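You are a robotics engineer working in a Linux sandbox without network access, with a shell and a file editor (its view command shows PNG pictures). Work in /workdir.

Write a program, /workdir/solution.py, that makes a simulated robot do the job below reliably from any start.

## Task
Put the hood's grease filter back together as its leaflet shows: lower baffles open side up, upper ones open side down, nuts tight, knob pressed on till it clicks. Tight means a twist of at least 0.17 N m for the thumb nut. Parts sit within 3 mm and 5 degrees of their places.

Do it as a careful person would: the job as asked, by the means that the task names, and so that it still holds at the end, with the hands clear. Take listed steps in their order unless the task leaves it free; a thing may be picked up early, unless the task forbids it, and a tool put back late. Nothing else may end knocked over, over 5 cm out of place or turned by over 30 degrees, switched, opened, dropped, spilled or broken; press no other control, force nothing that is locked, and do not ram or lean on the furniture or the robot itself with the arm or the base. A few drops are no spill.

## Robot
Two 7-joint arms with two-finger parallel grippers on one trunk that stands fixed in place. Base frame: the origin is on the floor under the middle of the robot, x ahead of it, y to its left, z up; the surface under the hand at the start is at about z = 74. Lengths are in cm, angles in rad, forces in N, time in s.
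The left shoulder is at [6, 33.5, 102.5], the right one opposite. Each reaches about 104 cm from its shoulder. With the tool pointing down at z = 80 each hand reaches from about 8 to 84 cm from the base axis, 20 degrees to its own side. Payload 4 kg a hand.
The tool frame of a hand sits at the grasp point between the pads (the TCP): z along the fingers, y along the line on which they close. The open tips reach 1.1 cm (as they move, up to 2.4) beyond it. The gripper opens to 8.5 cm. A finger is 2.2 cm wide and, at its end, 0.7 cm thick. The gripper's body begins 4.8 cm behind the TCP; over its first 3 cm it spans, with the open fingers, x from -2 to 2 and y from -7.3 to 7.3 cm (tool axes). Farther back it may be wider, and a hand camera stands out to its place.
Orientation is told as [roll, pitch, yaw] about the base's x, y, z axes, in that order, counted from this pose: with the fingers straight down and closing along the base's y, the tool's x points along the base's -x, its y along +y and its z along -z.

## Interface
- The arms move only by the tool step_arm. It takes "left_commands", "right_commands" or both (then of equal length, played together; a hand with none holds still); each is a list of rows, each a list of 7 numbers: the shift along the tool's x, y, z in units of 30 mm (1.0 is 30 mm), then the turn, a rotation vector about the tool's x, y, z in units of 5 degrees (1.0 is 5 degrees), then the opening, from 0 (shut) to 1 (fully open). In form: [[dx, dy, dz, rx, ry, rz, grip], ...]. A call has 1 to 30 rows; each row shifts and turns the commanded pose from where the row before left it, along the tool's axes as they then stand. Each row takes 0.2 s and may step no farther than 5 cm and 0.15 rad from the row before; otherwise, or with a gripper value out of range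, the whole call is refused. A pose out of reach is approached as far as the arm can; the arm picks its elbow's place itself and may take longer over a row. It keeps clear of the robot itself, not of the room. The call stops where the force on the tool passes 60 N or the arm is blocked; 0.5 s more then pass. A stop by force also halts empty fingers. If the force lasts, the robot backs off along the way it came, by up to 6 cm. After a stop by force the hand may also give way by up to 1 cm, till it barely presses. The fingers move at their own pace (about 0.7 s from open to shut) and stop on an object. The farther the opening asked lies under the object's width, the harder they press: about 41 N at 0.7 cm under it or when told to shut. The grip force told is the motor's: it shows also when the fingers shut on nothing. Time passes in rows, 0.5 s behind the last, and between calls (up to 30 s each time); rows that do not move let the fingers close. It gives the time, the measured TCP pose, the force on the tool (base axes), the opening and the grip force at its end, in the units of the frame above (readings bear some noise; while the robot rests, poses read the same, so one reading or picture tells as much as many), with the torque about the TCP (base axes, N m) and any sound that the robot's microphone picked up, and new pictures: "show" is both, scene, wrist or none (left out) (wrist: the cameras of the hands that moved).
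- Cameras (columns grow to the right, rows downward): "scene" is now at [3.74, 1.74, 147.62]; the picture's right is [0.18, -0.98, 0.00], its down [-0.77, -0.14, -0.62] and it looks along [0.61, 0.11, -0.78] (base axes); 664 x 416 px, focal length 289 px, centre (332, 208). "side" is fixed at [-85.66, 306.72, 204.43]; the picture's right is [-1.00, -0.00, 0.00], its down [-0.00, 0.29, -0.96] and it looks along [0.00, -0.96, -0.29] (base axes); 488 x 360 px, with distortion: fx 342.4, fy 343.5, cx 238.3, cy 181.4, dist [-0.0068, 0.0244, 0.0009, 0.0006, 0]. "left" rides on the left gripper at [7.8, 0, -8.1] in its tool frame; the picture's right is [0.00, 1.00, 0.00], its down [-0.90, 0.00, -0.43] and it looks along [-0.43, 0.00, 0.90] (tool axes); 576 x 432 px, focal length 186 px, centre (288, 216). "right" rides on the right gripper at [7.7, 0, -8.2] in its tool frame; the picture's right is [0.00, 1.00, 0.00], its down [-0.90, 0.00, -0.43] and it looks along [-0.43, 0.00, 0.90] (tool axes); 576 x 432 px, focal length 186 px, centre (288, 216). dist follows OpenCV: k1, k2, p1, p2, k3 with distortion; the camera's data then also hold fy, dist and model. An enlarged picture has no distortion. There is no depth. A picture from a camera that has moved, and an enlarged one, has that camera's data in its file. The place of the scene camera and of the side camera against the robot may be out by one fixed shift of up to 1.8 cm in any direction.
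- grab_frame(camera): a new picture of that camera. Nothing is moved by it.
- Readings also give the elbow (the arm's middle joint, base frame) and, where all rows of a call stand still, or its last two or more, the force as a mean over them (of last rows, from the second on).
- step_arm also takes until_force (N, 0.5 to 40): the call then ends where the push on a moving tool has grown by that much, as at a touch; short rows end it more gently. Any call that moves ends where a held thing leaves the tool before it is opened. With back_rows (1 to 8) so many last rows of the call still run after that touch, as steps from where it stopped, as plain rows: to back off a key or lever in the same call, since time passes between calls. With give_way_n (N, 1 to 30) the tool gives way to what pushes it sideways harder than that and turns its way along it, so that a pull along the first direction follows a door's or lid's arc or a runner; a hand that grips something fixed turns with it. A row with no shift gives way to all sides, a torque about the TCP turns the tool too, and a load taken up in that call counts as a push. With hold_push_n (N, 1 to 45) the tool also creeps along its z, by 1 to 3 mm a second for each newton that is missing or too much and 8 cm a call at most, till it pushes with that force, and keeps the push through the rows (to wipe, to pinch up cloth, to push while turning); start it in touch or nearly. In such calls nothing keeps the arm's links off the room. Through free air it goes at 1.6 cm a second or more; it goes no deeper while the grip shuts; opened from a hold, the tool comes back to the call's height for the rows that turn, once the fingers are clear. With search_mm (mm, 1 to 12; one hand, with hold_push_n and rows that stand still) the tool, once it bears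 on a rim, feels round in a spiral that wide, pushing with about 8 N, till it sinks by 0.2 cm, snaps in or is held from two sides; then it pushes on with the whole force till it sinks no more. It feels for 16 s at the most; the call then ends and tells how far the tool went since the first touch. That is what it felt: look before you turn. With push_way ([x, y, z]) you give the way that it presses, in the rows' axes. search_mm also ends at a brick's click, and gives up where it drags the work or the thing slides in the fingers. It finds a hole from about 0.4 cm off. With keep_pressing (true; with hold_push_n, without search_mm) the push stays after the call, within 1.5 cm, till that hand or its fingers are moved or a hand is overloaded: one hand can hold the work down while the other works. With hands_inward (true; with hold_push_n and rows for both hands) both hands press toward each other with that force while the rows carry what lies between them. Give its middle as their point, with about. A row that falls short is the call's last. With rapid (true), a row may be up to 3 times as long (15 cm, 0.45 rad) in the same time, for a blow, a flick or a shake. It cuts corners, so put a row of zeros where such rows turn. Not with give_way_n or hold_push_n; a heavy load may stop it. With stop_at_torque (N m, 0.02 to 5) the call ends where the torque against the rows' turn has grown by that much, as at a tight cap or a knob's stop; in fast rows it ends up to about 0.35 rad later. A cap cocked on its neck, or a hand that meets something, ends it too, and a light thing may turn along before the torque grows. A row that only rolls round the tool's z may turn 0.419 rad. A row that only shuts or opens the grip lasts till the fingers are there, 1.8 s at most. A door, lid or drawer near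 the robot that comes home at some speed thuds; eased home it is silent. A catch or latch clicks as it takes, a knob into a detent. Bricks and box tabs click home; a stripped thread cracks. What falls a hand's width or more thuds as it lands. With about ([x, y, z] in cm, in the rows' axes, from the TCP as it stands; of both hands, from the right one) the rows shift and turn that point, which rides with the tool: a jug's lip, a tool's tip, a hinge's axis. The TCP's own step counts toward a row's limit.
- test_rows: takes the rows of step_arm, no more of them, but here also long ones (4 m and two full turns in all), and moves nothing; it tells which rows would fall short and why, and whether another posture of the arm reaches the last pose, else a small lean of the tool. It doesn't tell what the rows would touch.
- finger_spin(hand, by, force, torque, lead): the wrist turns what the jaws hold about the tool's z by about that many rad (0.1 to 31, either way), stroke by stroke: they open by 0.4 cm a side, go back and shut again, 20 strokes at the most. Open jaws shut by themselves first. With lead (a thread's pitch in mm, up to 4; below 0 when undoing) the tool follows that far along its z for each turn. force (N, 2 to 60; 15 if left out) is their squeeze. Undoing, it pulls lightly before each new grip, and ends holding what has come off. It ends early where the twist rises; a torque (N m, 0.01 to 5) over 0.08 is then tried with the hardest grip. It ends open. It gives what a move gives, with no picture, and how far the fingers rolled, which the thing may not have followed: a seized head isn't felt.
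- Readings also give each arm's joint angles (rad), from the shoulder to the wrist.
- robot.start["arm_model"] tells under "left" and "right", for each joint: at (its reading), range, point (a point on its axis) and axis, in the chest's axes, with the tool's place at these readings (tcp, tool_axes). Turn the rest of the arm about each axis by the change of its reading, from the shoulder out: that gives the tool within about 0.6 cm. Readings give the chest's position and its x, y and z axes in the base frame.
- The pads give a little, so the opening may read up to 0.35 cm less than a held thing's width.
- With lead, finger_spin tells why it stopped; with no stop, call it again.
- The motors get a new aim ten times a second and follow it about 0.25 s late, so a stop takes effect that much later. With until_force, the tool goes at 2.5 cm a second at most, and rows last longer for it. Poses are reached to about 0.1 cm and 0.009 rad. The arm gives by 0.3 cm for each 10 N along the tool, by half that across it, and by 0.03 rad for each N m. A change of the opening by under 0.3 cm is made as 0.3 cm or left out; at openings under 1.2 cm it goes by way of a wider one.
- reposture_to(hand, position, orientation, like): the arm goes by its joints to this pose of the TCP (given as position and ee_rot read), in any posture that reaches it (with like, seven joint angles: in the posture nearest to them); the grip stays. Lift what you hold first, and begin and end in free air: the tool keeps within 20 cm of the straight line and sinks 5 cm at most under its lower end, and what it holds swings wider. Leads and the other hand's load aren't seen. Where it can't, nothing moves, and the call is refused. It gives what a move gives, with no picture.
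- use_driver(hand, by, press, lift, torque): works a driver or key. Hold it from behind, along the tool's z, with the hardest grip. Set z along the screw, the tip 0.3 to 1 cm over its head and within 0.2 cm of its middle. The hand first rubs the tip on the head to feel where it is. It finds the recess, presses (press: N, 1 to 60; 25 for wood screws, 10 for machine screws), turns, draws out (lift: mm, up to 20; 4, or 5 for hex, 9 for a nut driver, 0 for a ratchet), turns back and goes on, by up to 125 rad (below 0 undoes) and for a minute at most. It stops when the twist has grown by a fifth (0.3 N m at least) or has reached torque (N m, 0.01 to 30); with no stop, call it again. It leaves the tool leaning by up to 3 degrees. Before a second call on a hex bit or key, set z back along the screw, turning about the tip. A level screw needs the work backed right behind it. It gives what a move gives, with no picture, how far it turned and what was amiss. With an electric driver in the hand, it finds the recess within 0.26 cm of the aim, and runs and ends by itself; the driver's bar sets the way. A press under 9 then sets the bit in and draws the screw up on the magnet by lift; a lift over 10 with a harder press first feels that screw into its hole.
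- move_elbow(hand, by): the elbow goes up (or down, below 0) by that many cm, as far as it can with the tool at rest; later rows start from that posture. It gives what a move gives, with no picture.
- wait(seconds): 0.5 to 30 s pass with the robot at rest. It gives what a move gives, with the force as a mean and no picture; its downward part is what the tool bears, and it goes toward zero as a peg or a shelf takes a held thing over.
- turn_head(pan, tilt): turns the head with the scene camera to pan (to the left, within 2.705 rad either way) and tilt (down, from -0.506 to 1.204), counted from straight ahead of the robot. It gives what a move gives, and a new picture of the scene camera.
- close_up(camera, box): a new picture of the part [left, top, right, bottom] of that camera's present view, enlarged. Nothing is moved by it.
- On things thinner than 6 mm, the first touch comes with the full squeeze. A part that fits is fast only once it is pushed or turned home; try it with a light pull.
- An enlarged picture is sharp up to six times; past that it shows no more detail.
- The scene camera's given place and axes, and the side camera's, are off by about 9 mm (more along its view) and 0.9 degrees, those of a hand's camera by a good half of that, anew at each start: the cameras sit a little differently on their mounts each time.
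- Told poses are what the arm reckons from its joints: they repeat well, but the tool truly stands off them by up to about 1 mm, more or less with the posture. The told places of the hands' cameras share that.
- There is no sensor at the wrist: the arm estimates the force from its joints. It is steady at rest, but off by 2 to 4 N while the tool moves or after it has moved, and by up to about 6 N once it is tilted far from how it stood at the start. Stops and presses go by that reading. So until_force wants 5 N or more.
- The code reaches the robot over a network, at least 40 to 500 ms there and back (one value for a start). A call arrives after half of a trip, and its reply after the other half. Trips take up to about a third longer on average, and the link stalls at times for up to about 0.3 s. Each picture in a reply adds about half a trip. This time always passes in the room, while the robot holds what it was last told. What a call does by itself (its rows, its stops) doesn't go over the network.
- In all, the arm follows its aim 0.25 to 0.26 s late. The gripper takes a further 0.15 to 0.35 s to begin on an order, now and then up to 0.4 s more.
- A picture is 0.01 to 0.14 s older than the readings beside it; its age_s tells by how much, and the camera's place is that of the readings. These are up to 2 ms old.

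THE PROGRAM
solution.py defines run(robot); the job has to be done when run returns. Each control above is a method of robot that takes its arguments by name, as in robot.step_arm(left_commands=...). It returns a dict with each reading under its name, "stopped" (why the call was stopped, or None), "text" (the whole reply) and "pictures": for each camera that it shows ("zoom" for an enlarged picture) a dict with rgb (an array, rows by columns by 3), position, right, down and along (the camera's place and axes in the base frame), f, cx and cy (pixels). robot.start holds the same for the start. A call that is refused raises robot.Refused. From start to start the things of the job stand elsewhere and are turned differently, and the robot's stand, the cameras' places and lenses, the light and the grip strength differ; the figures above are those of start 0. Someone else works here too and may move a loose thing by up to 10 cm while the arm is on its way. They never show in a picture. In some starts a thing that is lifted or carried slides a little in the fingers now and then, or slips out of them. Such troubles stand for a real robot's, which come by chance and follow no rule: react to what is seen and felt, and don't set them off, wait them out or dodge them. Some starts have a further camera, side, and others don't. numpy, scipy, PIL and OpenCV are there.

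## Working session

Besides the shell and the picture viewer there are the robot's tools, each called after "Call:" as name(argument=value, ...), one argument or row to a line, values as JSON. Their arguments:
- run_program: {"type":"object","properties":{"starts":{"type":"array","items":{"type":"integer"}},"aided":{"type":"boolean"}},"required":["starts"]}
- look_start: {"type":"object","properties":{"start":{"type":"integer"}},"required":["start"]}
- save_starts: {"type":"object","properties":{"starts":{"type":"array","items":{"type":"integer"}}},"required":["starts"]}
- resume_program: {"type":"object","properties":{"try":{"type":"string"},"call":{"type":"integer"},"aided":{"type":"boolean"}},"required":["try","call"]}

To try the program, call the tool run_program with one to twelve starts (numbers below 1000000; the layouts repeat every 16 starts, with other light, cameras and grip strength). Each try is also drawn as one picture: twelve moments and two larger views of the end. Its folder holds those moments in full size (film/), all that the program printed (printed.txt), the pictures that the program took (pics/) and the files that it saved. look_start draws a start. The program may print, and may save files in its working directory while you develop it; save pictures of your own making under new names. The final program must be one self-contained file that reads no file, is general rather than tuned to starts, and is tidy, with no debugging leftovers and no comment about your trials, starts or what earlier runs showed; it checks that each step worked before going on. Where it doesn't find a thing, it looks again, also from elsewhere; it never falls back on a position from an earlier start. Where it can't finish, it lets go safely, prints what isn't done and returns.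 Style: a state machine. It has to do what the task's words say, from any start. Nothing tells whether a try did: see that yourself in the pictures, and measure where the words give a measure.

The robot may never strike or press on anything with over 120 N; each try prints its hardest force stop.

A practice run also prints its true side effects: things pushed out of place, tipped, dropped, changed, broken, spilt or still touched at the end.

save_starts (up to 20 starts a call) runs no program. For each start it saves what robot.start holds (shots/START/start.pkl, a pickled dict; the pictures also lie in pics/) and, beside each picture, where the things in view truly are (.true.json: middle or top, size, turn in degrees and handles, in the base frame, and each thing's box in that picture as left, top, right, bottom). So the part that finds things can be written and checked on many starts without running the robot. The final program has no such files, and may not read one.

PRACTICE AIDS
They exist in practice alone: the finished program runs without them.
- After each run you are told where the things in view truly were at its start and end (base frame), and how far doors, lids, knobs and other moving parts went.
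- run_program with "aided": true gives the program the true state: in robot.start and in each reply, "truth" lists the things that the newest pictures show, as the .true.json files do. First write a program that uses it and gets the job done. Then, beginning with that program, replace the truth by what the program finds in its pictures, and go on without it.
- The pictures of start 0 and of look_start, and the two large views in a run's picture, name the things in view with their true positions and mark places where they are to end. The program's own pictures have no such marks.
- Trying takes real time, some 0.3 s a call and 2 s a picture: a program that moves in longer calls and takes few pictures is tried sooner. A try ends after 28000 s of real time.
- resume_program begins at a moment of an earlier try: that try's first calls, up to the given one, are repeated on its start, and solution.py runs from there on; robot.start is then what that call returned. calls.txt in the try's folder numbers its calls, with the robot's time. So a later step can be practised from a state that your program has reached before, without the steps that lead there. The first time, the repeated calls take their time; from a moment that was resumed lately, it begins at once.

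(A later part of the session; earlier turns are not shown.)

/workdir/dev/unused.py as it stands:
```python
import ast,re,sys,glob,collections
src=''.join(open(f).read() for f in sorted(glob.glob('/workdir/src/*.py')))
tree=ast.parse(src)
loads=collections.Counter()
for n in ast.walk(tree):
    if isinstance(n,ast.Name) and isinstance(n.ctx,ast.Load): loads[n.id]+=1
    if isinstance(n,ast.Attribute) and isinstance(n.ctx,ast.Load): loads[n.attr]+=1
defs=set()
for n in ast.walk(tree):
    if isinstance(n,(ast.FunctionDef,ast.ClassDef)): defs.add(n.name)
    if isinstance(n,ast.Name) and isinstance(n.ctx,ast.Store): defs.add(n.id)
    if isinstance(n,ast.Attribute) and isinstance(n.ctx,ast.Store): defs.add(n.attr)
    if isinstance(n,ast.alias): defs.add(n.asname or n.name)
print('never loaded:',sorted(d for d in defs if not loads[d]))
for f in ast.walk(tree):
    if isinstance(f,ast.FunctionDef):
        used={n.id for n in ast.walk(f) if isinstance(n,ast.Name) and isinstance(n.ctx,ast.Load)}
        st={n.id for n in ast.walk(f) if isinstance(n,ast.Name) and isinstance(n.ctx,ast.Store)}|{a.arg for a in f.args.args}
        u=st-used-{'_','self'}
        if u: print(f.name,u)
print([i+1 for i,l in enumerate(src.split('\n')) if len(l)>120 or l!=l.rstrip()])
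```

```bash
cd /workdir; cat src/f_grips.py; sed -n 1,330p src/g_job.py
```

```text
# ------------------------------------------------------------------ choosing a grip

APPROACH = 4.5
ROOMS = (1.3, 0), (0.7, 0.4)
DEPTHS = {NUT: (1.05, 0.8), KNOB: (1.25, 0.8), UPTURNED_NUT: (0.4,), UPTURNED_KNOB: (0.95,)}


@dataclass
class Grip:
    """A way to hold a part: the TCP's pose in the part's axes, the width between the pads, and the opening
    with which the fingers come down."""
    hold: np.ndarray
    width: float
    opening: float
    cost: float = 0.0

    @property
    def release(self):
        return max(self.width + 0.5, 1.25)


def bands(shape):
    """Where the pads can take a long part, how wide it is there, and the cost: across, or by one open flange."""
    return [(0, 2 * shape.half_width, 0)] + [(1.42 * s, 0.15, 1.5) for s in SIDES if shape is LOWER]


def long_grips(shape):
    leans = [(0.2, 0), (0.35, 0.2), (0.5, 0.6)]
    shifts = [(0, 0), (2.5, 1), (-2.5, 1), (4.5, 2.5), (-4.5, 2.5)]
    heights = [(0.22, 0), (0.5, 0.5)] if shape is BAR else [(0.35, 0), (0.65, 0.5)]
    for (side, width, a), (lean, b), (shift, c), (height, d), (room, e) in itertools.product(
            bands(shape), leans, shifts, heights, ROOMS):
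        hold = hand_pose((shift, side, height + 1.1 * np.sin(lean)), 0, lean)
        yield Grip(hold, width, max(width + room, 1.25), a + b + c + d + e)


def round_grips(shape):
    """From above, round the top step."""
    width = 2 * shape.rods[shape.rods[:, 4].argmax(), 2]
    for (rank, depth), (room, cost) in itertools.product(enumerate(DEPTHS[shape]), ROOMS):
        yield Grip(hand_pose((0, 0, shape.height - depth), 0), width, width + room, 0.8 * rank + cost)


def usual_grips(shape):
    return list(round_grips(shape) if shape.round else long_grips(shape))


def awkward_long_grips(shape):
    """Shallow, near an end or from a side: these only serve to move a part that is hemmed in or has tipped over."""
    faces = [(0, shape.height, *band) for band in bands(shape)]
    faces += [(s * np.pi / 2, 2 * shape.half_width, 0, shape.height, 0) for s in SIDES]
    for (roll, height, side, width, a), lean, shift, depth, (room, b) in itertools.product(
            faces, (0.05, 0.3), (0, 2, -2, 4, -4, 6, -6, 7.5, -7.5), (0.8, 0.55, 0.3), ROOMS):
        sideways = pose(shape.height / 2 * UP, turn([roll, 0, 0]))
        hold = sideways @ hand_pose((shift, side, height / 2 - depth + 1.1 * np.sin(lean)), 0, lean)
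        yield Grip(hold, width, max(width + room, 1.25), a + b + abs(shift) / 2 + 3 * (1 - depth))


def awkward_round_grips(shape, tilt):
    """Round the head, aslant or off its middle."""
    _, _, radius, low, high = shape.rods[shape.rods[:, 2].argmax()]
    leans = [lean for lean in 0.262 * np.arange(-2, 12) if abs(abs(lean) - tilt) < 1.1]
    for lean, shift, depth, (room, cost) in itertools.product(
            leans, (0, 0.45, -0.45, 0.85, -0.85), (0.6, 0.35, 0.15), ROOMS):
        hold = hand_pose((0, 0, (low + high) / 2), 0, lean) @ pose([shift, 0, depth])
        yield Grip(hold, 2 * radius, 2 * radius + room, cost + abs(lean) + 1.5 * abs(shift) + 4 * (0.6 - depth))


def awkward_grips(part):
    shape = part.shape
    return list(awkward_round_grips(shape, tilt_of(part.pose)) if shape.round else awkward_long_grips(shape))


def spins(part):
    """The poses that mean the same for a part that is alike when turned about its own axis."""
    if part.shape.round and np.sin(tilt_of(part.pose)) < 0.25:
        return [part.pose @ level((0, 0, 0), yaw - yaw_of(part.pose)) for yaw in np.arange(16) * np.pi / 8]
    uphill = np.arctan2(part.pose[2, 1], part.pose[2, 0]) if part.shape.round else 0
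    return [part.pose @ level((0, 0, 0), uphill + yaw) for yaw in (0, np.pi)]


def at_carry_height(where):
    """A part's pose, raised till it passes over everything on the bench."""
    return raised(where, max(CARRY_Z - where[2, 3], 2))


def hand_at(tool, opening):
    return Thing(gripper_shape(round(opening, 1), with_camera=True), tool)


def hand_clears(tool, opening, things):
    hand = hand_at(tool, opening)
    return all(hand.gap(thing) > 0.1 for thing in things if thing.distance([tool[:3, 3]])[0] < 24)


def choose_grip(arms, part, grips, targets, things, failures=0):
    """The arm, the grip, and the part's poses before and after, for the easiest way to bring the part to one
    of the targets (a cost and a pose each). None if there is no way. After failures the choice is varied."""
    things = [thing for thing in things if thing is not part]
    starts, ways, random = spins(part), [], np.random.default_rng(failures)
    places = np.array([(where, where, at_carry_height(where)) for where in starts + [where for _, where in targets]])
    # Turning a part on its way sweeps its ends about, so that has a cost too.
    move_costs = [[cost + 0.17 * norm((target - start)[:3, :3]) for cost, target in targets] for start in starts]
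    for grip, arm in itertools.product(grips, arms):
        picks, puts = np.split(arm.strain(places @ [grip.hold, drawn_back(grip.hold, APPROACH), grip.hold]),
                               [len(starts)])
        costs = grip.cost + np.add.outer(picks + failures * random.random(len(starts)), puts) + move_costs
        ways += [(costs[i, j], arm, grip, starts[i], targets[j][1]) for i, j in np.argwhere(costs < np.inf)]
    known = {}

    def clear(where, grip, opening):
        key = id(where), id(grip), opening
        if key not in known:
            known[key] = hand_clears(where @ grip.hold, opening, things)
        return known[key]

    for _, arm, grip, start, target in sorted(ways, key=lambda way: way[0]):
        if clear(target, grip, grip.release) and clear(start, grip, grip.opening):
            return arm, grip, start, target
    return None


# ------------------------------------------------------------------ the job

NUT_TORQUE = 0.24
KNOB_FORCES = (36, 45, 45)
SURE, FAIR = 0.72, 0.55
# Where the hands meet to turn a part over, and about the joint angles that keep the elbows high there.
MEETING, MEETING_ANGLES = np.array([50, 10, TABLE_Z + 17]), (0, 1.1, 0, 1.9, -1.5, 1.4, 1.5)
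MOST_TROUBLES, MOST_ROUNDS = 30, 120


class Job:
    """The state machine. Each state is a method that returns the next state, or raises Trouble."""

    def __init__(self, robot):
        self.arms = [Arm(robot, name) for name in ("left", "right")]
        self.frame = self.home = self.bench = self.knob_side = None
        self.seats, self.loose, self.missing, self.tried, self.hunted = [], [], [], [], []
        self.surveys = self.rounds = self.troubles = 0
        # The part in work, its seat (None while it is only moved aside), its poses before and after,
        # the planned grip, and the TCP's pose in the part's axes while the part is held.
        self.part = self.seat = self.origin = self.target = self.grip = self.hold = None

    # -------------------------------------------------------------- what is where

    def seated(self, seat):
        return Thing(seat.shape, self.frame.pose @ seat.place)

    def knob_pin(self, side):
        return Thing(KNOB_PIN, self.frame.pose @ level((0, STUD_Y * side, RIM_Z)))

    def assembly(self, but=None):
        parts = (self.seated(seat) for seat in self.seats if seat.filled and seat is not but)
        return [self.frame, self.knob_pin(self.knob_side), *parts]

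    def screens(self, thing):
        """What may hide some of the thing from a camera."""
        things = [*self.assembly(), *(part for part in self.loose if not part.shape.round)]
        near = (other for other in things if other.distance([thing.position])[0] < thing.shape.radius + 4)
        return [self.bench.board, *(other for other in near if other is not thing)]

    def obstacles(self):
        return [self.bench.surroundings, self.bench.board, *self.assembly(), *self.loose]

    def surplus(self, *shapes):
        """How many more such parts are known to lie about than there are empty seats for them."""
        return (sum(part.shape in shapes for part in self.loose)
                - sum(seat.shape in shapes and not seat.filled for seat in self.seats))

    def lacking(self, shape):
        return self.surplus(*kinds_of(shape)) < 0

    def serves(self, part):
        """Whether the part is one for the seat in work, if need be once it is turned over."""
        shape = self.seat.shape
        return part.shape is shape or (part.shape in kinds_of(shape) and self.surplus(part.shape) > 0)

    def work_place(self):
        """Where the frame lies during the work: near enough for the far studs, and still on the board."""
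        room = self.bench.half_size[0] + placed(inv(self.bench.pose), self.home[:3, 3])[0] - WALL_X
        for draw in np.arange(0, room + 0.4, 0.2):
            place = self.home @ pose([-draw, 0, 0])
            far_studs = [(arm, placed(place, [STUD_X, STUD_Y * arm.side, CARRY_Z - BOARD_Z])) for arm in self.arms]
            if max(arm.stretch(hand_pose(stud, 0)) for arm, stud in far_studs) < Arm.REACH - 4:
                break
        return place

    def lane(self):
        """The room that the frame takes, on its way to its work place too."""
        ends = [placed(inv(self.home) @ place, FRAME.points) for place in (self.frame.pose, self.work_place())]
        low, high = np.min(ends, axis=(0, 1)), np.max(ends, axis=(0, 1))
        return Thing(Shape([(low[0], high[0], low[1], high[1], -2, 12)]), self.home)

    def in_the_way(self, part, lane):
        """Whether the part lies in the frame's lane, or on top of something."""
        return lane.distance(part.points()).min() < 1.2 or part.middle[2] > BOARD_Z + part.shape.height / 2 + 0.4

    def inward(self):
        """The way from the seat to the frame's middle, in the frame's axes."""
        return np.arctan2(-self.seat.place[1, 3], -self.seat.place[0, 3])

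    def height_over_target(self):
        return (self.arm.tool @ inv(self.hold))[2, 3] - self.target[2, 3]

    def lies_in(self, part, seat):
        """Whether a baffle or a bar lies in this seat, or a nut or the knob sits on the tip of its stud or lower."""
        heights = np.arange(0, seat.entry, 0.1) if part.shape.round else [0]
        return part.shape is seat.shape and min(part.stray(raised(self.seated(seat).pose, z)) for z in heights) < 0.45

    def tries(self, part):
        return sum(norm(part.position - spot) < 2 for spot in self.tried)

    def hunts(self, part):
        return sum(norm(part.middle - spot) < 1 for spot in self.hunted)

    def fill(self, seat):
        self.loose.remove(self.part)
        self.part, seat.filled, seat.done = None, True, not seat.shape.round

    # -------------------------------------------------------------- moves that several states use

    def use(self, arm):
        if arm is not self.arm:
            self.arm.park()
        self.arm = arm

    @property
    def other_arm(self):
        return next(arm for arm in self.arms if arm is not self.arm)

    def travel(self, target, opening):
        """Takes the empty hand to the target over everything on the bench."""
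        arm = self.arm
        if arm.tangled:
            arm.straighten()
        over = [raised(tool, max(CARRY_Z + 1.5 - tips_of(tool)[2], 0)) for tool in (arm.aim, target)]
        if over[0][2, 3] > arm.aim[2, 3] + 2:
            arm.move(over[0])
        arm.opening = opening
        arm.move(*over, target, rest=2)

    def carry(self, target):
        """Lifts the held part and takes it over the target. The part may tip while the hand turns, so its lowest
        point sets the height."""
        arm = self.arm

        def aloft(tool):
            lowest = placed(tool @ inv(self.hold), self.part.shape.points)[:, 2].min()
            return raised(tool, max(CARRY_Z - lowest, 0))

        arm.move(aloft(raised(arm.aim, 2)), stride=1.2)
        arm.move(*map(aloft, arm.path([at_carry_height(target) @ self.hold], 2.5)), rest=2)

    def lower_onto(self, target):
        """Lowers the held part till it is at the target or touches something."""
        self.arm.move(raised(target, -0.25) @ self.hold, stride=0.25, until_force=TOUCH)

    def let_go(self):
        self.part.pose, self.hold = self.arm.tool @ inv(self.hold), None
        self.arm.set_opening(self.grip.release)

    # -------------------------------------------------------------- looks that several states use

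    def find_frame(self):
        """Looks for the frame over a wide area, from several places if need be."""
        arm, shape = self.arm, frame_with([seat for seat in self.seats if seat.filled])
        expected = self.frame.pose if self.frame else level((68, 0, BOARD_Z))
        guesses = [(Thing(shape, expected), (0.6, 0.6, 0, 0, 0, 0.04))]
        guesses += [(Thing(shape, expected @ pose([x, y, 0])), (3, 3, 0, 0, 0, 0.08))
                    for y in (0, 9, -9, 18, -18) for x in (3, -3, 9, -9)]
        for side in (0, 10, -10):
            self.travel(arm.viewpoint(expected[:3, 3] + [0, side, 0], 36, lean=0.25), FULL_OPENING)
            seen, share = best_fit(guesses, [arm.look()], [], enough=0.62)
            if share > 0.45:
                self.frame = Thing(FRAME, seen.pose)
                return
        raise Trouble("the frame was not found")

    def see_frame(self, around=None, spread=0.3):
        """Takes the frame's pose from a new picture, of its whole or of the part around a point. The edges of
        the parts that cover it count too."""
        points = self.frame.points()
        shape = frame_with([seat for seat in self.seats if seat.filled and seat.shape in (UPPER, BAR)])
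        view = self.arm.look(points if around is None else points[norm(points - around, axis=1) < 14])
        expected = Thing(shape, level((*self.frame.position[:2], BOARD_Z), yaw_of(self.frame.pose)))
        seen, share = fit(expected, [view], (spread, spread, 0.05, 0.002, 0.002, spread / 20), self.screens(self.frame))
        if share < 0.5:
            raise Trouble("the frame is not where it was")
        self.frame.pose = seen.pose

    def see_knob_pin(self, side):
        """The share of the edges of the knob's pin that show on this side of the frame."""
        pin = self.knob_pin(side)
        self.travel(self.arm.viewpoint(pin.position, 18, lean=0.55), FULL_OPENING)
        return fit(pin, [self.arm.look_at(pin, 1.5)], (0.06, 0.06, 0.02, 0, 0, 0), [self.frame])[1]

    def see_held_part(self):
        """Takes the part's pose in the hand from a new picture, as it may slide. Tells whether it was seen."""
        arm, shape = self.arm, self.part.shape
        expected = Thing(shape, arm.tool @ inv(self.hold))
        spreads = ([(0.12, 0.05, 0.15, 0.005, 0.02, 0), (0.4, 0.05, 0.4, 0.005, 0.15, 0)] if shape.round else
                   [(0.2, 0.06, 0.12, 0.005, 0.012, 0.006), (0.8, 0.1, 0.4, 0.01, 0.1, 0.01)])
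        seen, share = best_fit([(expected, spread) for spread in spreads], [arm.look_at(expected, 0.5)], [], SURE)
        if share > FAIR:
            self.part.pose, self.hold = seen.pose, inv(seen.pose) @ arm.tool
        return share > FAIR

    def aim_at_seat(self):
        """Looks at the held part and at the frame, and renews the target from that."""
        if not self.see_held_part():
            raise Trouble(f"the {NAMES[self.part.shape]} is not as it was taken")
        in_frame = inv(self.frame.pose) @ self.target
        self.see_frame(around=self.part.position)
        self.target = self.frame.pose @ in_frame

    def look_down_on(self, part, margin):
        """Two pictures of the part from above, from either side, and after each trouble from other places."""
        heading = 0.6 * np.sin(2 * self.troubles) if part.shape.round else wrapped(yaw_of(part.pose), np.pi)
        self.use(max(self.arms, key=lambda arm: arm.side * part.position[1] + 15 * (arm is self.arm)))
        above = self.arm.viewpoint(part.position, 19 if part.shape.round else 23, heading, 0.15)
        views = []
        for side in SIDES:
            self.travel(self.arm.within_reach(above @ pose([0, side * (5 + self.troubles % 3), 0])), 5)
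            views.append(self.arm.look_at(part, margin))
        return views

    def see_over_seat(self):
        """The nut or the knob that was left on its seat, and its height over that seat."""
        seat = self.seat
        place = self.seated(seat).pose
        tools = [hand_pose(place[:3, 3] + (seat.shape.height + 1.6) * UP, self.inward() + aside)
                 for aside in (0, 0.5, -0.5, 1, -1)]
        arm, tool = min(itertools.product(self.arms, tools),
                        key=lambda way: way[0].strain([way[1]]) + (way[0] is not self.arm))
        self.use(arm)
        self.travel(tool, 2 * seat.shape.half_width + 1.3)
        self.see_frame(around=place[:3, 3], spread=0.6)
        expected = Thing(seat.shape, raised(self.seated(seat).pose, 0.2))
        seen, share = fit(expected, [arm.look_at(expected, 0.8)], (0.1, 0.1, 0.3, 0.03, 0.03, 0), self.assembly(seat))
        if share < FAIR or not self.lies_in(seen, seat):
            self.missing.append(expected)
            seat.filled = False
            raise Trouble(f"the {NAMES[seat.shape]} has left its seat")
        return seen, seen.position[2] - self.seated(seat).position[2]

    # -------------------------------------------------------------- states: getting to know the bench

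    def prepare(self):
        """Finds the frame, and learns from it how each hand's camera sits and how it renders colours."""
        for arm in self.arms:
            arm.raise_elbow()
        self.other_arm.park()
        self.find_frame()
        for arm in self.arms:
            self.use(arm)
            views = []
            for heading, lean in ((0, 0.4), (1.3 * arm.side, 0.1), (-1.3 * arm.side, 0.3), (0, 0)):
                self.travel(arm.viewpoint(self.frame.position, 25 + self.troubles, heading, lean), FULL_OPENING)
                views.append(arm.look(self.frame.points()))
            mount_error, frame_pose, consistent = calibrate(self.frame, views, [])
            if not consistent:
                raise Trouble(f"the {arm.name} camera's views of the frame disagree")
            arm.mount_error, self.frame.pose = mount_error, frame_pose
            for view in views:
                view.camera = view.told @ mount_error
            arm.wood_tint = wood_tint(self.frame, views[0])
        self.knob_side = max(SIDES, key=self.see_knob_pin)
        self.home = level((*self.frame.position[:2], BOARD_Z), yaw_of(self.frame.pose))
        self.seats = leaflet_seats(self.knob_side)
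        return self.survey

    def survey(self):
        """Maps the bench and the loose parts, each time from somewhat other places."""
        if self.surveys:
            self.find_frame()
        shift = 3 * np.array([np.sin(2 * self.surveys), np.sin(3 * self.surveys), 0])
        self.surveys += 1
        views = []
        for arm in sorted(self.arms, key=lambda arm: arm is not self.arm):
            self.use(arm)
            for x, y, lean in ((-6, 28, 0.25), (-27, 22, 0.05)):
                station = self.home[:3, 3] + [x, y * arm.side, 26] + shift
                self.travel(arm.within_reach(hand_pose(station, 0, lean)), FULL_OPENING)
                views.append(arm.look())
        if not self.bench:
            plan = Plan(views)
            self.bench = Bench(plan.patch("wood", 0.75), plan.patch("table", 4))
        before, self.loose = self.loose, loose_parts(views, self.bench, self.assembly())
        # The survey doesn't show what has fallen on the frame or on other parts.
        self.missing += [part for part in before if not any(
            new.shape in kinds_of(part.shape) and norm(part.middle - new.middle) < 1.5 for new in self.loose)]
        return self.survey if self.surveys < 3 and not self.tried and any(map(self.lacking, NAMES)) else self.choose

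    def choose(self):
        """Decides what comes next."""
        self.rounds += 1
        seat, self.seat, lane = next((seat for seat in self.seats if not seat.done), None), None, self.lane()
        if not seat or self.rounds > MOST_ROUNDS:
            return self.return_frame
        self.missing = [part for part in self.missing if self.lacking(part.shape) and self.hunts(part) < 6]
        if self.missing:
            self.part = min(self.missing, key=self.hunts)
            return self.hunt
        parts = [part for part in self.loose if self.in_the_way(part, lane) and self.tries(part) < 5]
        if not parts:
            if not any(seat.filled for seat in self.seats) and self.frame.stray(self.work_place()) > 1.5:
                return self.draw_frame
            self.seat = seat
            if seat.filled:
                return self.check_nut if seat.shape is NUT else self.press_knob
            parts = list(filter(self.serves, self.loose))
        if not parts:
            self.part = self.seated(seat)
            return self.hunt
        place = self.seated(seat).position if self.seat else self.frame.position
        self.part = min(parts, key=lambda part: (self.tries(part) + (part.shape is not seat.shape),
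                                                 part.shape.round, norm(part.position - place)))
        return self.examine

    def examine(self):
        """Settles what the chosen part is and how it lies."""
        part = self.part
        seen, share = identify(part, self.look_down_on(part, 2.2), self.bench, self.screens(part))
        as_before = seen.shape is part.shape and seen.stray(part.pose) < 0.3
        if share < (FAIR if as_before else SURE):
            self.loose.remove(part)
            self.missing.append(part)
            return self.hunt if self.lacking(part.shape) else self.choose
        part.shape, part.pose = seen.shape, seen.pose
        return self.judge

    def hunt(self):
        """Looks for a part that has fallen or been moved: about its last place, on the frame, then farther off."""
        shape, last, count = self.part.shape, self.part.middle, self.hunts(self.part)
        self.hunted.append(last)
        places = [last, self.frame.position, *(last + 12 * turn(k * np.pi / 2 * UP)[:, 0] for k in (2, 1, -1, 0))]
        part = Thing(shape, level((*places[count % len(places)][:2], BOARD_Z), yaw_of(self.part.pose) + count // 2))
        views = self.look_down_on(part, 13 if shape.round else 8)
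        frame, share = fit(self.frame, views, (0.2, 0.2, 0.05, 0.002, 0.002, 0.01), self.screens(self.frame))
        if share > 0.5:
            self.frame.pose = frame.pose
        known = [*self.assembly(), *self.loose]
        if shape.round:
            part.pose = Hunt(views, known).spot(part)
            views = self.look_down_on(part, 2.2)
        self.part = Hunt(views, known).find(part)
        self.loose.append(self.part)
        return self.judge

    def judge(self):
```

```bash
cd /workdir; sed -n 331,650p src/g_job.py; cat dev/build.py; ls runs
```

```text
        """Decides what becomes of the part that was examined. It is turned over only after a second look."""
        part = self.part
        self.tried.append(part.position)
        for seat in self.seats:
            if not seat.filled and self.lies_in(part, seat):
                self.fill(seat)
                return self.choose
        if self.in_the_way(part, self.lane()):
            self.seat = None
        elif not (self.seat and self.serves(part) and (part.shape is self.seat.shape or self.tries(part) > 1)):
            return self.choose
        return self.pick_up

    # -------------------------------------------------------------- states: moving the frame

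    def slide_frame(self, place, handle, width):
        """Takes the frame by the handle (a point in its axes) and slides it along the board to the place."""
        holds = [hand_pose(handle + 1.1 * np.sin(lean) * UP, side * np.pi / 2, lean)
                 for side in SIDES for lean in (0.2, 0.35)]
        arm, hold = min(itertools.product(self.arms, holds),
                        key=lambda way: way[0].strain([self.frame.pose @ way[1], place @ way[1]]))
        self.use(arm)
        self.travel(drawn_back(self.frame.pose @ hold, APPROACH + 2), width + 1.4)
        self.see_frame(spread=0.6)
        arm.close_on(self.frame.pose @ hold, width)
        goal = place @ hold
        arm.move(raised(goal, arm.aim[2, 3] - goal[2, 3]), stride=0.5, until_force=30)
        self.frame.pose = arm.tool @ inv(hold)
        arm.set_opening(width + 1.4)
        arm.move(drawn_back(arm.aim, APPROACH + 2), rest=2)
        self.see_frame(spread=0.8)
        if self.frame.stray(place) > 1.5:
            raise Trouble("the frame did not slide to its place")

    def draw_frame(self):
        self.slide_frame(self.work_place(), np.array([-WALL_X, 0, 0.9]), 0.35)
        return self.choose

    def return_frame(self):
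        """Ends the work: once both clamp bars are on, the frame is pushed back by the near one."""
        if sum(seat.shape is BAR and seat.filled for seat in self.seats) == 2:
            self.slide_frame(self.home, np.array([-STUD_X, 0, RIM_Z + 0.25]), 2 * BAR.half_width)
        return self.finish

    # -------------------------------------------------------------- states: moving a part

    def seat_targets(self):
        """The part's poses in its seat. Over a stud or a pin the camera looks from the frame's middle."""
        place = self.seated(self.seat).pose
        if not self.seat.shape.round:
            return [(0, place @ level((0, 0, 0), yaw)) for yaw in (0, np.pi)]
        return [(abs(aside), place @ level((0, 0, 0), self.inward() + aside)) for aside in (0, 0.5, -0.5, 1, -1)]

    def aside_targets(self):
        """The part's poses on free ground near by, where both arms reach a small part. A part that has tipped
        over is turned as near to upright as the hand can bring it."""
        part, shape = self.part, self.part.shape
        obstacles = [thing for thing in (self.lane(), *self.loose) if thing is not part]
        worst = max if shape.round else min
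        spots = sorted(self.bench.free_spots(part, obstacles, room=3),
                       key=lambda spot: worst(arm.stretch(hand_pose(spot[:3, 3], 0)) for arm in self.arms) > 66)
        yaws, hinge, tilts = ((np.arange(8) * np.pi / 4, 1, (0.35, np.pi / 2)) if shape.round else
                              ((0, np.pi), 0, (0.8,)))
        tips = [0] + [side * tilt for tilt in tilts for side in SIDES if tilt < tilt_of(part.pose) - 0.3]
        places = [(0.2 * k, spot @ level((0, 0, 0), yaw)) for k, spot in enumerate(spots[:12:4]) for yaw in yaws]
        return [(cost + 8 * abs(tip), tipped_over(shape, place, tip * place[:3, hinge]))
                for cost, place in places for tip in tips]

    def plan_move(self):
        """The way to bring the part to its seat or to the other hand or, if it can't go there, to free ground."""
        part, failures = self.part, max(self.tries(self.part) - 2, 0)

        def way(grips, targets):
            return choose_grip(self.arms, part, grips, targets, self.obstacles(), failures)

        plain = usual_grips(part.shape) if tilt_of(part.pose) < (0.25 if part.shape.round else 0.7) else []
        if self.seat:
            onward = way(plain, self.seat_targets() if part.shape is self.seat.shape else [(0, level(MEETING))])
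            if onward:
                return onward
        self.seat, targets = None, self.aside_targets()
        return way(plain, targets) or way(awkward_grips(part), targets)

    def pick_up(self):
        """Takes the part and carries it over its target."""
        part, way = self.part, self.plan_move()
        if not way:
            return self.rake
        arm, self.grip, part.pose, self.target = way
        self.use(arm)
        self.travel(drawn_back(part.pose @ self.grip.hold, APPROACH), self.grip.opening)
        tipping = 0.04 if tilt_of(part.pose) > 0.05 else 0.003
        spread = (0.3, 0.3, 0.08 + 4 * tipping, tipping, tipping, 0 if part.shape.round else 0.015)
        seen, share = fit(part, [arm.look_at(part, 0.8)], spread, self.screens(part))
        if share < FAIR:
            raise Trouble(f"the {NAMES[part.shape]} has moved")
        self.origin = part.pose = seen.pose
        arm.close_on(part.pose @ self.grip.hold, self.grip.width)
        self.hold = self.grip.hold
        self.carry(self.target)
        if not self.seat:
            return self.set_down
        if part.shape is not self.seat.shape:
            return self.turn_over
        return self.set_on_stud if part.shape is NUT else self.insert

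    def turn_over(self):
        """The hands meet nose to nose, and the other hand takes the part by what was its underside."""
        giver, taker, part, shape = self.arm, self.other_arm, self.part, self.seat.shape
        if not self.see_held_part():
            raise Trouble(f"the {NAMES[part.shape]} is not as it was taken")
        given, taken = (pose(MEETING, turn([-arm.side * np.pi / 2, 0, 0])) @ pose(-shape.height / 2 * UP)
                        for arm in (giver, taker))
        giver.reposture(given @ self.hold, MEETING_ANGLES)
        giver.settle(given @ self.hold)
        fingers = hand_at(giver.tool, giver.width)
        grips = (grip for grip in usual_grips(shape) if lean_of(grip.hold) < 0.3)
        grip = min(grips, key=lambda way: way.cost - 10 * min(hand_at(taken @ way.hold, way.width).gap(fingers), 0.7))
        tool = taken @ grip.hold
        taker.set_opening(grip.opening)
        taker.reposture(drawn_back(tool, 10), MEETING_ANGLES)
        taker.close_on(tool, grip.width)
        self.arm, self.seat, self.origin, self.grip, self.hold, part.shape = taker, None, None, grip, grip.hold, shape
        giver.park()
        taker.straighten()
        part.pose = level(MEETING)
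        way = choose_grip([taker], part, [grip], self.aside_targets(), self.obstacles())
        if not way:
            raise Trouble(f"there is no room to put the {NAMES[shape]} down")
        self.target = way[-1]
        self.carry(self.target)
        return self.set_down

    def rake(self):
        """Draws a part that can't be gripped where it lies along under the shut fingertips: into its seat if it
        hangs on the pins, else toward open ground, and another way at each try."""
        part = self.part
        others = [thing for thing in self.obstacles() if thing is not part]

        def freedom(way):
            gaps = [thing.distance(part.points() + share * way + 0.3 * UP) for thing in others for share in (0.5, 1)]
            return sum(np.minimum(gap, 3).mean() - 5 * (gap.min() < 0) for gap in gaps)

        to_seats = [(self.seated(seat).middle - part.middle) * [1, 1, 0] for seat in self.seats
                    if seat.shape is part.shape and not seat.filled and not seat.shape.round]
        ways = 2 * [way + 1.2 * unit(way) for way in to_seats if norm(way) < 1.5]
        ways += sorted(3 * turn(np.outer(yaw_of(part.pose) + np.arange(8) * np.pi / 4, UP))[..., 0], key=freedom)[::-1]
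        way = ways[(self.tries(part) - 1) % len(ways)]
        top = np.r_[part.middle[:2], part.points()[:, 2].max()]
        tools = [hand_pose(top, yaw_of(part.pose) + half_turn) for half_turn in (0, np.pi)]
        arm, tool = min(itertools.product(self.arms, tools), key=lambda way: way[0].strain([way[1]]))
        self.use(arm)
        self.travel(raised(tool, 1.5), 0)
        arm.move(raised(tool, -1.5), stride=0.25, until_force=TOUCH - 1)
        arm.run_rows(arm.path([pose(way) @ arm.aim], 0.3), hold_push_n=4)
        part.pose = pose(way / 2) @ part.pose
        raise Trouble(f"the {NAMES[part.shape]} could not be gripped where it lay")

    def set_down(self):
        """Puts the held part on free ground."""
        seen = self.see_held_part()
        self.lower_onto(self.target)
        if seen and self.height_over_target() > 0.5:
            raise Trouble(f"something lies where the {NAMES[self.part.shape]} was to be put")
        self.let_go()
        self.arm.move(drawn_back(self.arm.aim, 3), stride=1.5)
        return self.choose

    def insert(self):
        """Lowers the held part over its pins till it lies in its seat. If they keep it out, it feels about a little."""
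        arm, seat = self.arm, self.seat
        self.aim_at_seat()
        for shift in ((0, 0), (0, 0), (0.15, 0), (-0.15, 0), (0, 0.15), (0, -0.15)):
            arm.settle(raised(self.target, seat.entry + 0.35) @ self.hold)
            self.aim_at_seat()
            aim = self.target @ pose([*shift, 0])
            arm.settle(raised(aim, seat.entry + 0.15) @ self.hold)
            self.lower_onto(aim)
            if self.height_over_target() < (0.6 if seat.shape is KNOB else 0.3):
                self.let_go()
                return self.check_seat
        raise Trouble(f"the {NAMES[seat.shape]} does not go into its seat")

    def check_seat(self):
        """Sees from above whether the part that was let go lies in its seat."""
        arm, seat, part = self.arm, self.seat, self.part
        arm.move(raised(arm.aim, 4), stride=1.5, rest=2)
        if part.shape is not KNOB:
            self.see_frame()
            expected = self.seated(seat)
            seen, share = fit(expected, [arm.look_at(part, 1)], (0.2, 0.2, 0.25, 0.02, 0.03, 0.02), self.assembly())
            if share < FAIR or not self.lies_in(seen, seat):
                raise Trouble(f"the {NAMES[part.shape]} does not lie in its seat")
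        self.fill(seat)
        return self.choose

    # -------------------------------------------------------------- states: making things fast

    def set_on_stud(self):
        """Sets the held nut on its stud, with the wrist wound back for the first turn."""
        arm = self.arm
        self.aim_at_seat()
        self.target = self.target @ level((0, 0, 0), 2.3 - arm.roll(arm.aim))
        arm.move(at_carry_height(self.target) @ self.hold)
        arm.settle(raised(self.target, self.seat.entry + 0.2) @ self.hold)
        arm.move(self.target @ self.hold, stride=0.15, until_force=TOUCH - 1)
        self.fill(self.seat)
        return self.start_thread

    def start_thread(self):
        """Gives the nut between the fingers most of a turn under a light push."""
        arm, hold, self.hold = self.arm, self.hold, None
        for _ in range(2):
            nut = arm.aim @ inv(hold)
            turns = [nut @ level((0, 0, 0), -angle) @ hold for angle in 0.14 * np.arange(1, 18)]
            arm.run_rows(turns, hold_push_n=5)
        return self.tighten

    def tighten(self):
        """Spins the nut between the fingers down till it takes the torque."""
        for _ in range(4):
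            stopped = self.arm.spin(by=31, force=15, torque=NUT_TORQUE, lead=1)
            self.seat.forced = "rose to the torque" in stopped
            if stopped:
                break
        self.arm.set_opening(2 * NUT.half_width + 1.3)
        return self.check_nut

    def check_nut(self):
        """A nut is tight if it took the torque and lies on the bar. If not, the fingers go round it again."""
        seat = self.seat
        nut, height = self.see_over_seat()
        if seat.forced and height < 0.3:
            seat.done = True
            return self.choose
        seat.efforts += 1
        if seat.efforts > 4:
            return self.return_frame
        arm, grip = self.arm, next(round_grips(NUT))
        heading = swing_and_heading(arm.aim)[1] + 2.3 - arm.roll(arm.aim)
        arm.close_on(level(nut.position, heading) @ grip.hold, grip.width)
        if seat.forced:
            arm.spin(by=-4, force=15, lead=-1)
            arm.set_opening(grip.opening)
            seat.forced = False
            return self.check_nut
        if height < 0.4:
            return self.tighten
        self.hold = grip.hold
        return self.start_thread

    def press_knob(self):
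        """Presses on the knob's head with shut fingers till it clicks."""
        seat = self.seat
        knob, height = self.see_over_seat()
        if seat.forced and height < 0.3:
            seat.done = True
            return self.choose
        if seat.efforts == len(KNOB_FORCES):
            return self.return_frame
        arm = self.arm
        arm.opening = 0
        arm.settle(hand_pose(placed(knob.pose, [0, 0, KNOB.height + 0.9]), swing_and_heading(arm.aim)[1]))
        seat.efforts += 1
        seat.forced = arm.press(KNOB_FORCES[seat.efforts - 1])
        return self.press_knob

    # -------------------------------------------------------------- states: trouble and the end

    def recover(self):
        """Gets the hands clear. A part that is still held goes back to where it was taken from or, failing that,
        straight down."""
        arm = self.arm
        self.other_arm.park()
        arm.run_rows([arm.aim] * 2)
        if self.hold is not None and arm.width > self.grip.width / 3:
            origin, self.origin = self.origin, None
            if origin is None:
                arm.straighten()
                origin = raised(arm.aim @ inv(self.hold), TABLE_Z + 0.5 - tips_of(arm.aim)[2])
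            else:
                self.carry(origin)
            self.lower_onto(origin)
            self.let_go()
        elif self.hold is not None:
            self.part.pose, self.hold = arm.tool @ inv(self.hold), None
        arm.park()
        if self.troubles > MOST_TROUBLES:
            return self.return_frame
        return self.survey if self.seats else self.prepare

    def finish(self):
        self.arm.park()

    def report(self):
        undone = [NAMES[seat.shape] for seat in self.seats if not seat.done] if self.seats else ["the whole filter"]
        if self.seats and self.frame.stray(self.home) > 3:
            undone.append("pushing the frame back")
        print("Not done: " + ", ".join(undone) if undone else "Done: the filter is together.")


def run(robot):
    job = Job(robot)
    state = job.prepare
    while state:
        try:
            state = state()
        except (Trouble, robot.Refused) as trouble:
            print(f"Trouble: {trouble}")
            job.troubles += 1
            state = job.recover if job.troubles < MOST_TROUBLES + 5 else None
    job.report()
import sys,glob
parts=sorted(glob.glob('/workdir/src/*.py'))
a=sys.argv[1:]
if a and a[0]=='clean': text=''.join(open(f).read() for f in parts)
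else:
    text=''.join(open(f).read() for f in parts)+''.join('\n\n'+open(f).read() for f in a)+open('/workdir/dev/hooks.py').read()
compile(text,'solution.py','exec'); open('/workdir/solution.py','w').write(text); print(len(text.split('\n')),'lines')
002_start3
003_start3
004_start3
005_start3
006_start3
007_start3
008_start3
009_start3
010_start0
010_start10
010_start11
010_start2
010_start4
010_start6
010_start7
010_start8
011_start3
012_start3
013_start0
013_start8
014_start1
014_start12
014_start14
014_start26
014_start5
014_start9
015_start0
015_start11
015_start2
015_start3
015_start4
015_start6
015_start7
015_start8
016_start1
016_start3
016_start4
016_start7
017_start1
017_start2
017_start4
017_start9
018_start1
018_start2
018_start3
018_start4
018_start7
018_start9
019_start0
019_start10
019_start11
019_start13
019_start15
019_start2
019_start3
019_start4
019_start6
019_start7
019_start8
020_start1
020_start11
020_start12
020_start14
020_start2
020_start5
020_start7
020_start9
021_start0
021_start11
021_start13
021_start14
021_start2
021_start5
021_start6
021_start7
022_start2
023_start2
024_start6
025_start17
025_start19
025_start20
025_start24
025_start25
025_start28
025_start31
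025_start42
026_start112
026_start113
026_start114
026_start115
026_start116
026_start117
026_start118
026_start119
026_start120
026_start121
026_start122
026_start123
```

```bash
cd /workdir; python3 dev/unused.py; python3 dev/build.py; cp -r src old/src_027
```

```text
never loaded: ['_', '__init__', 'run']
[]
1913 lines
```

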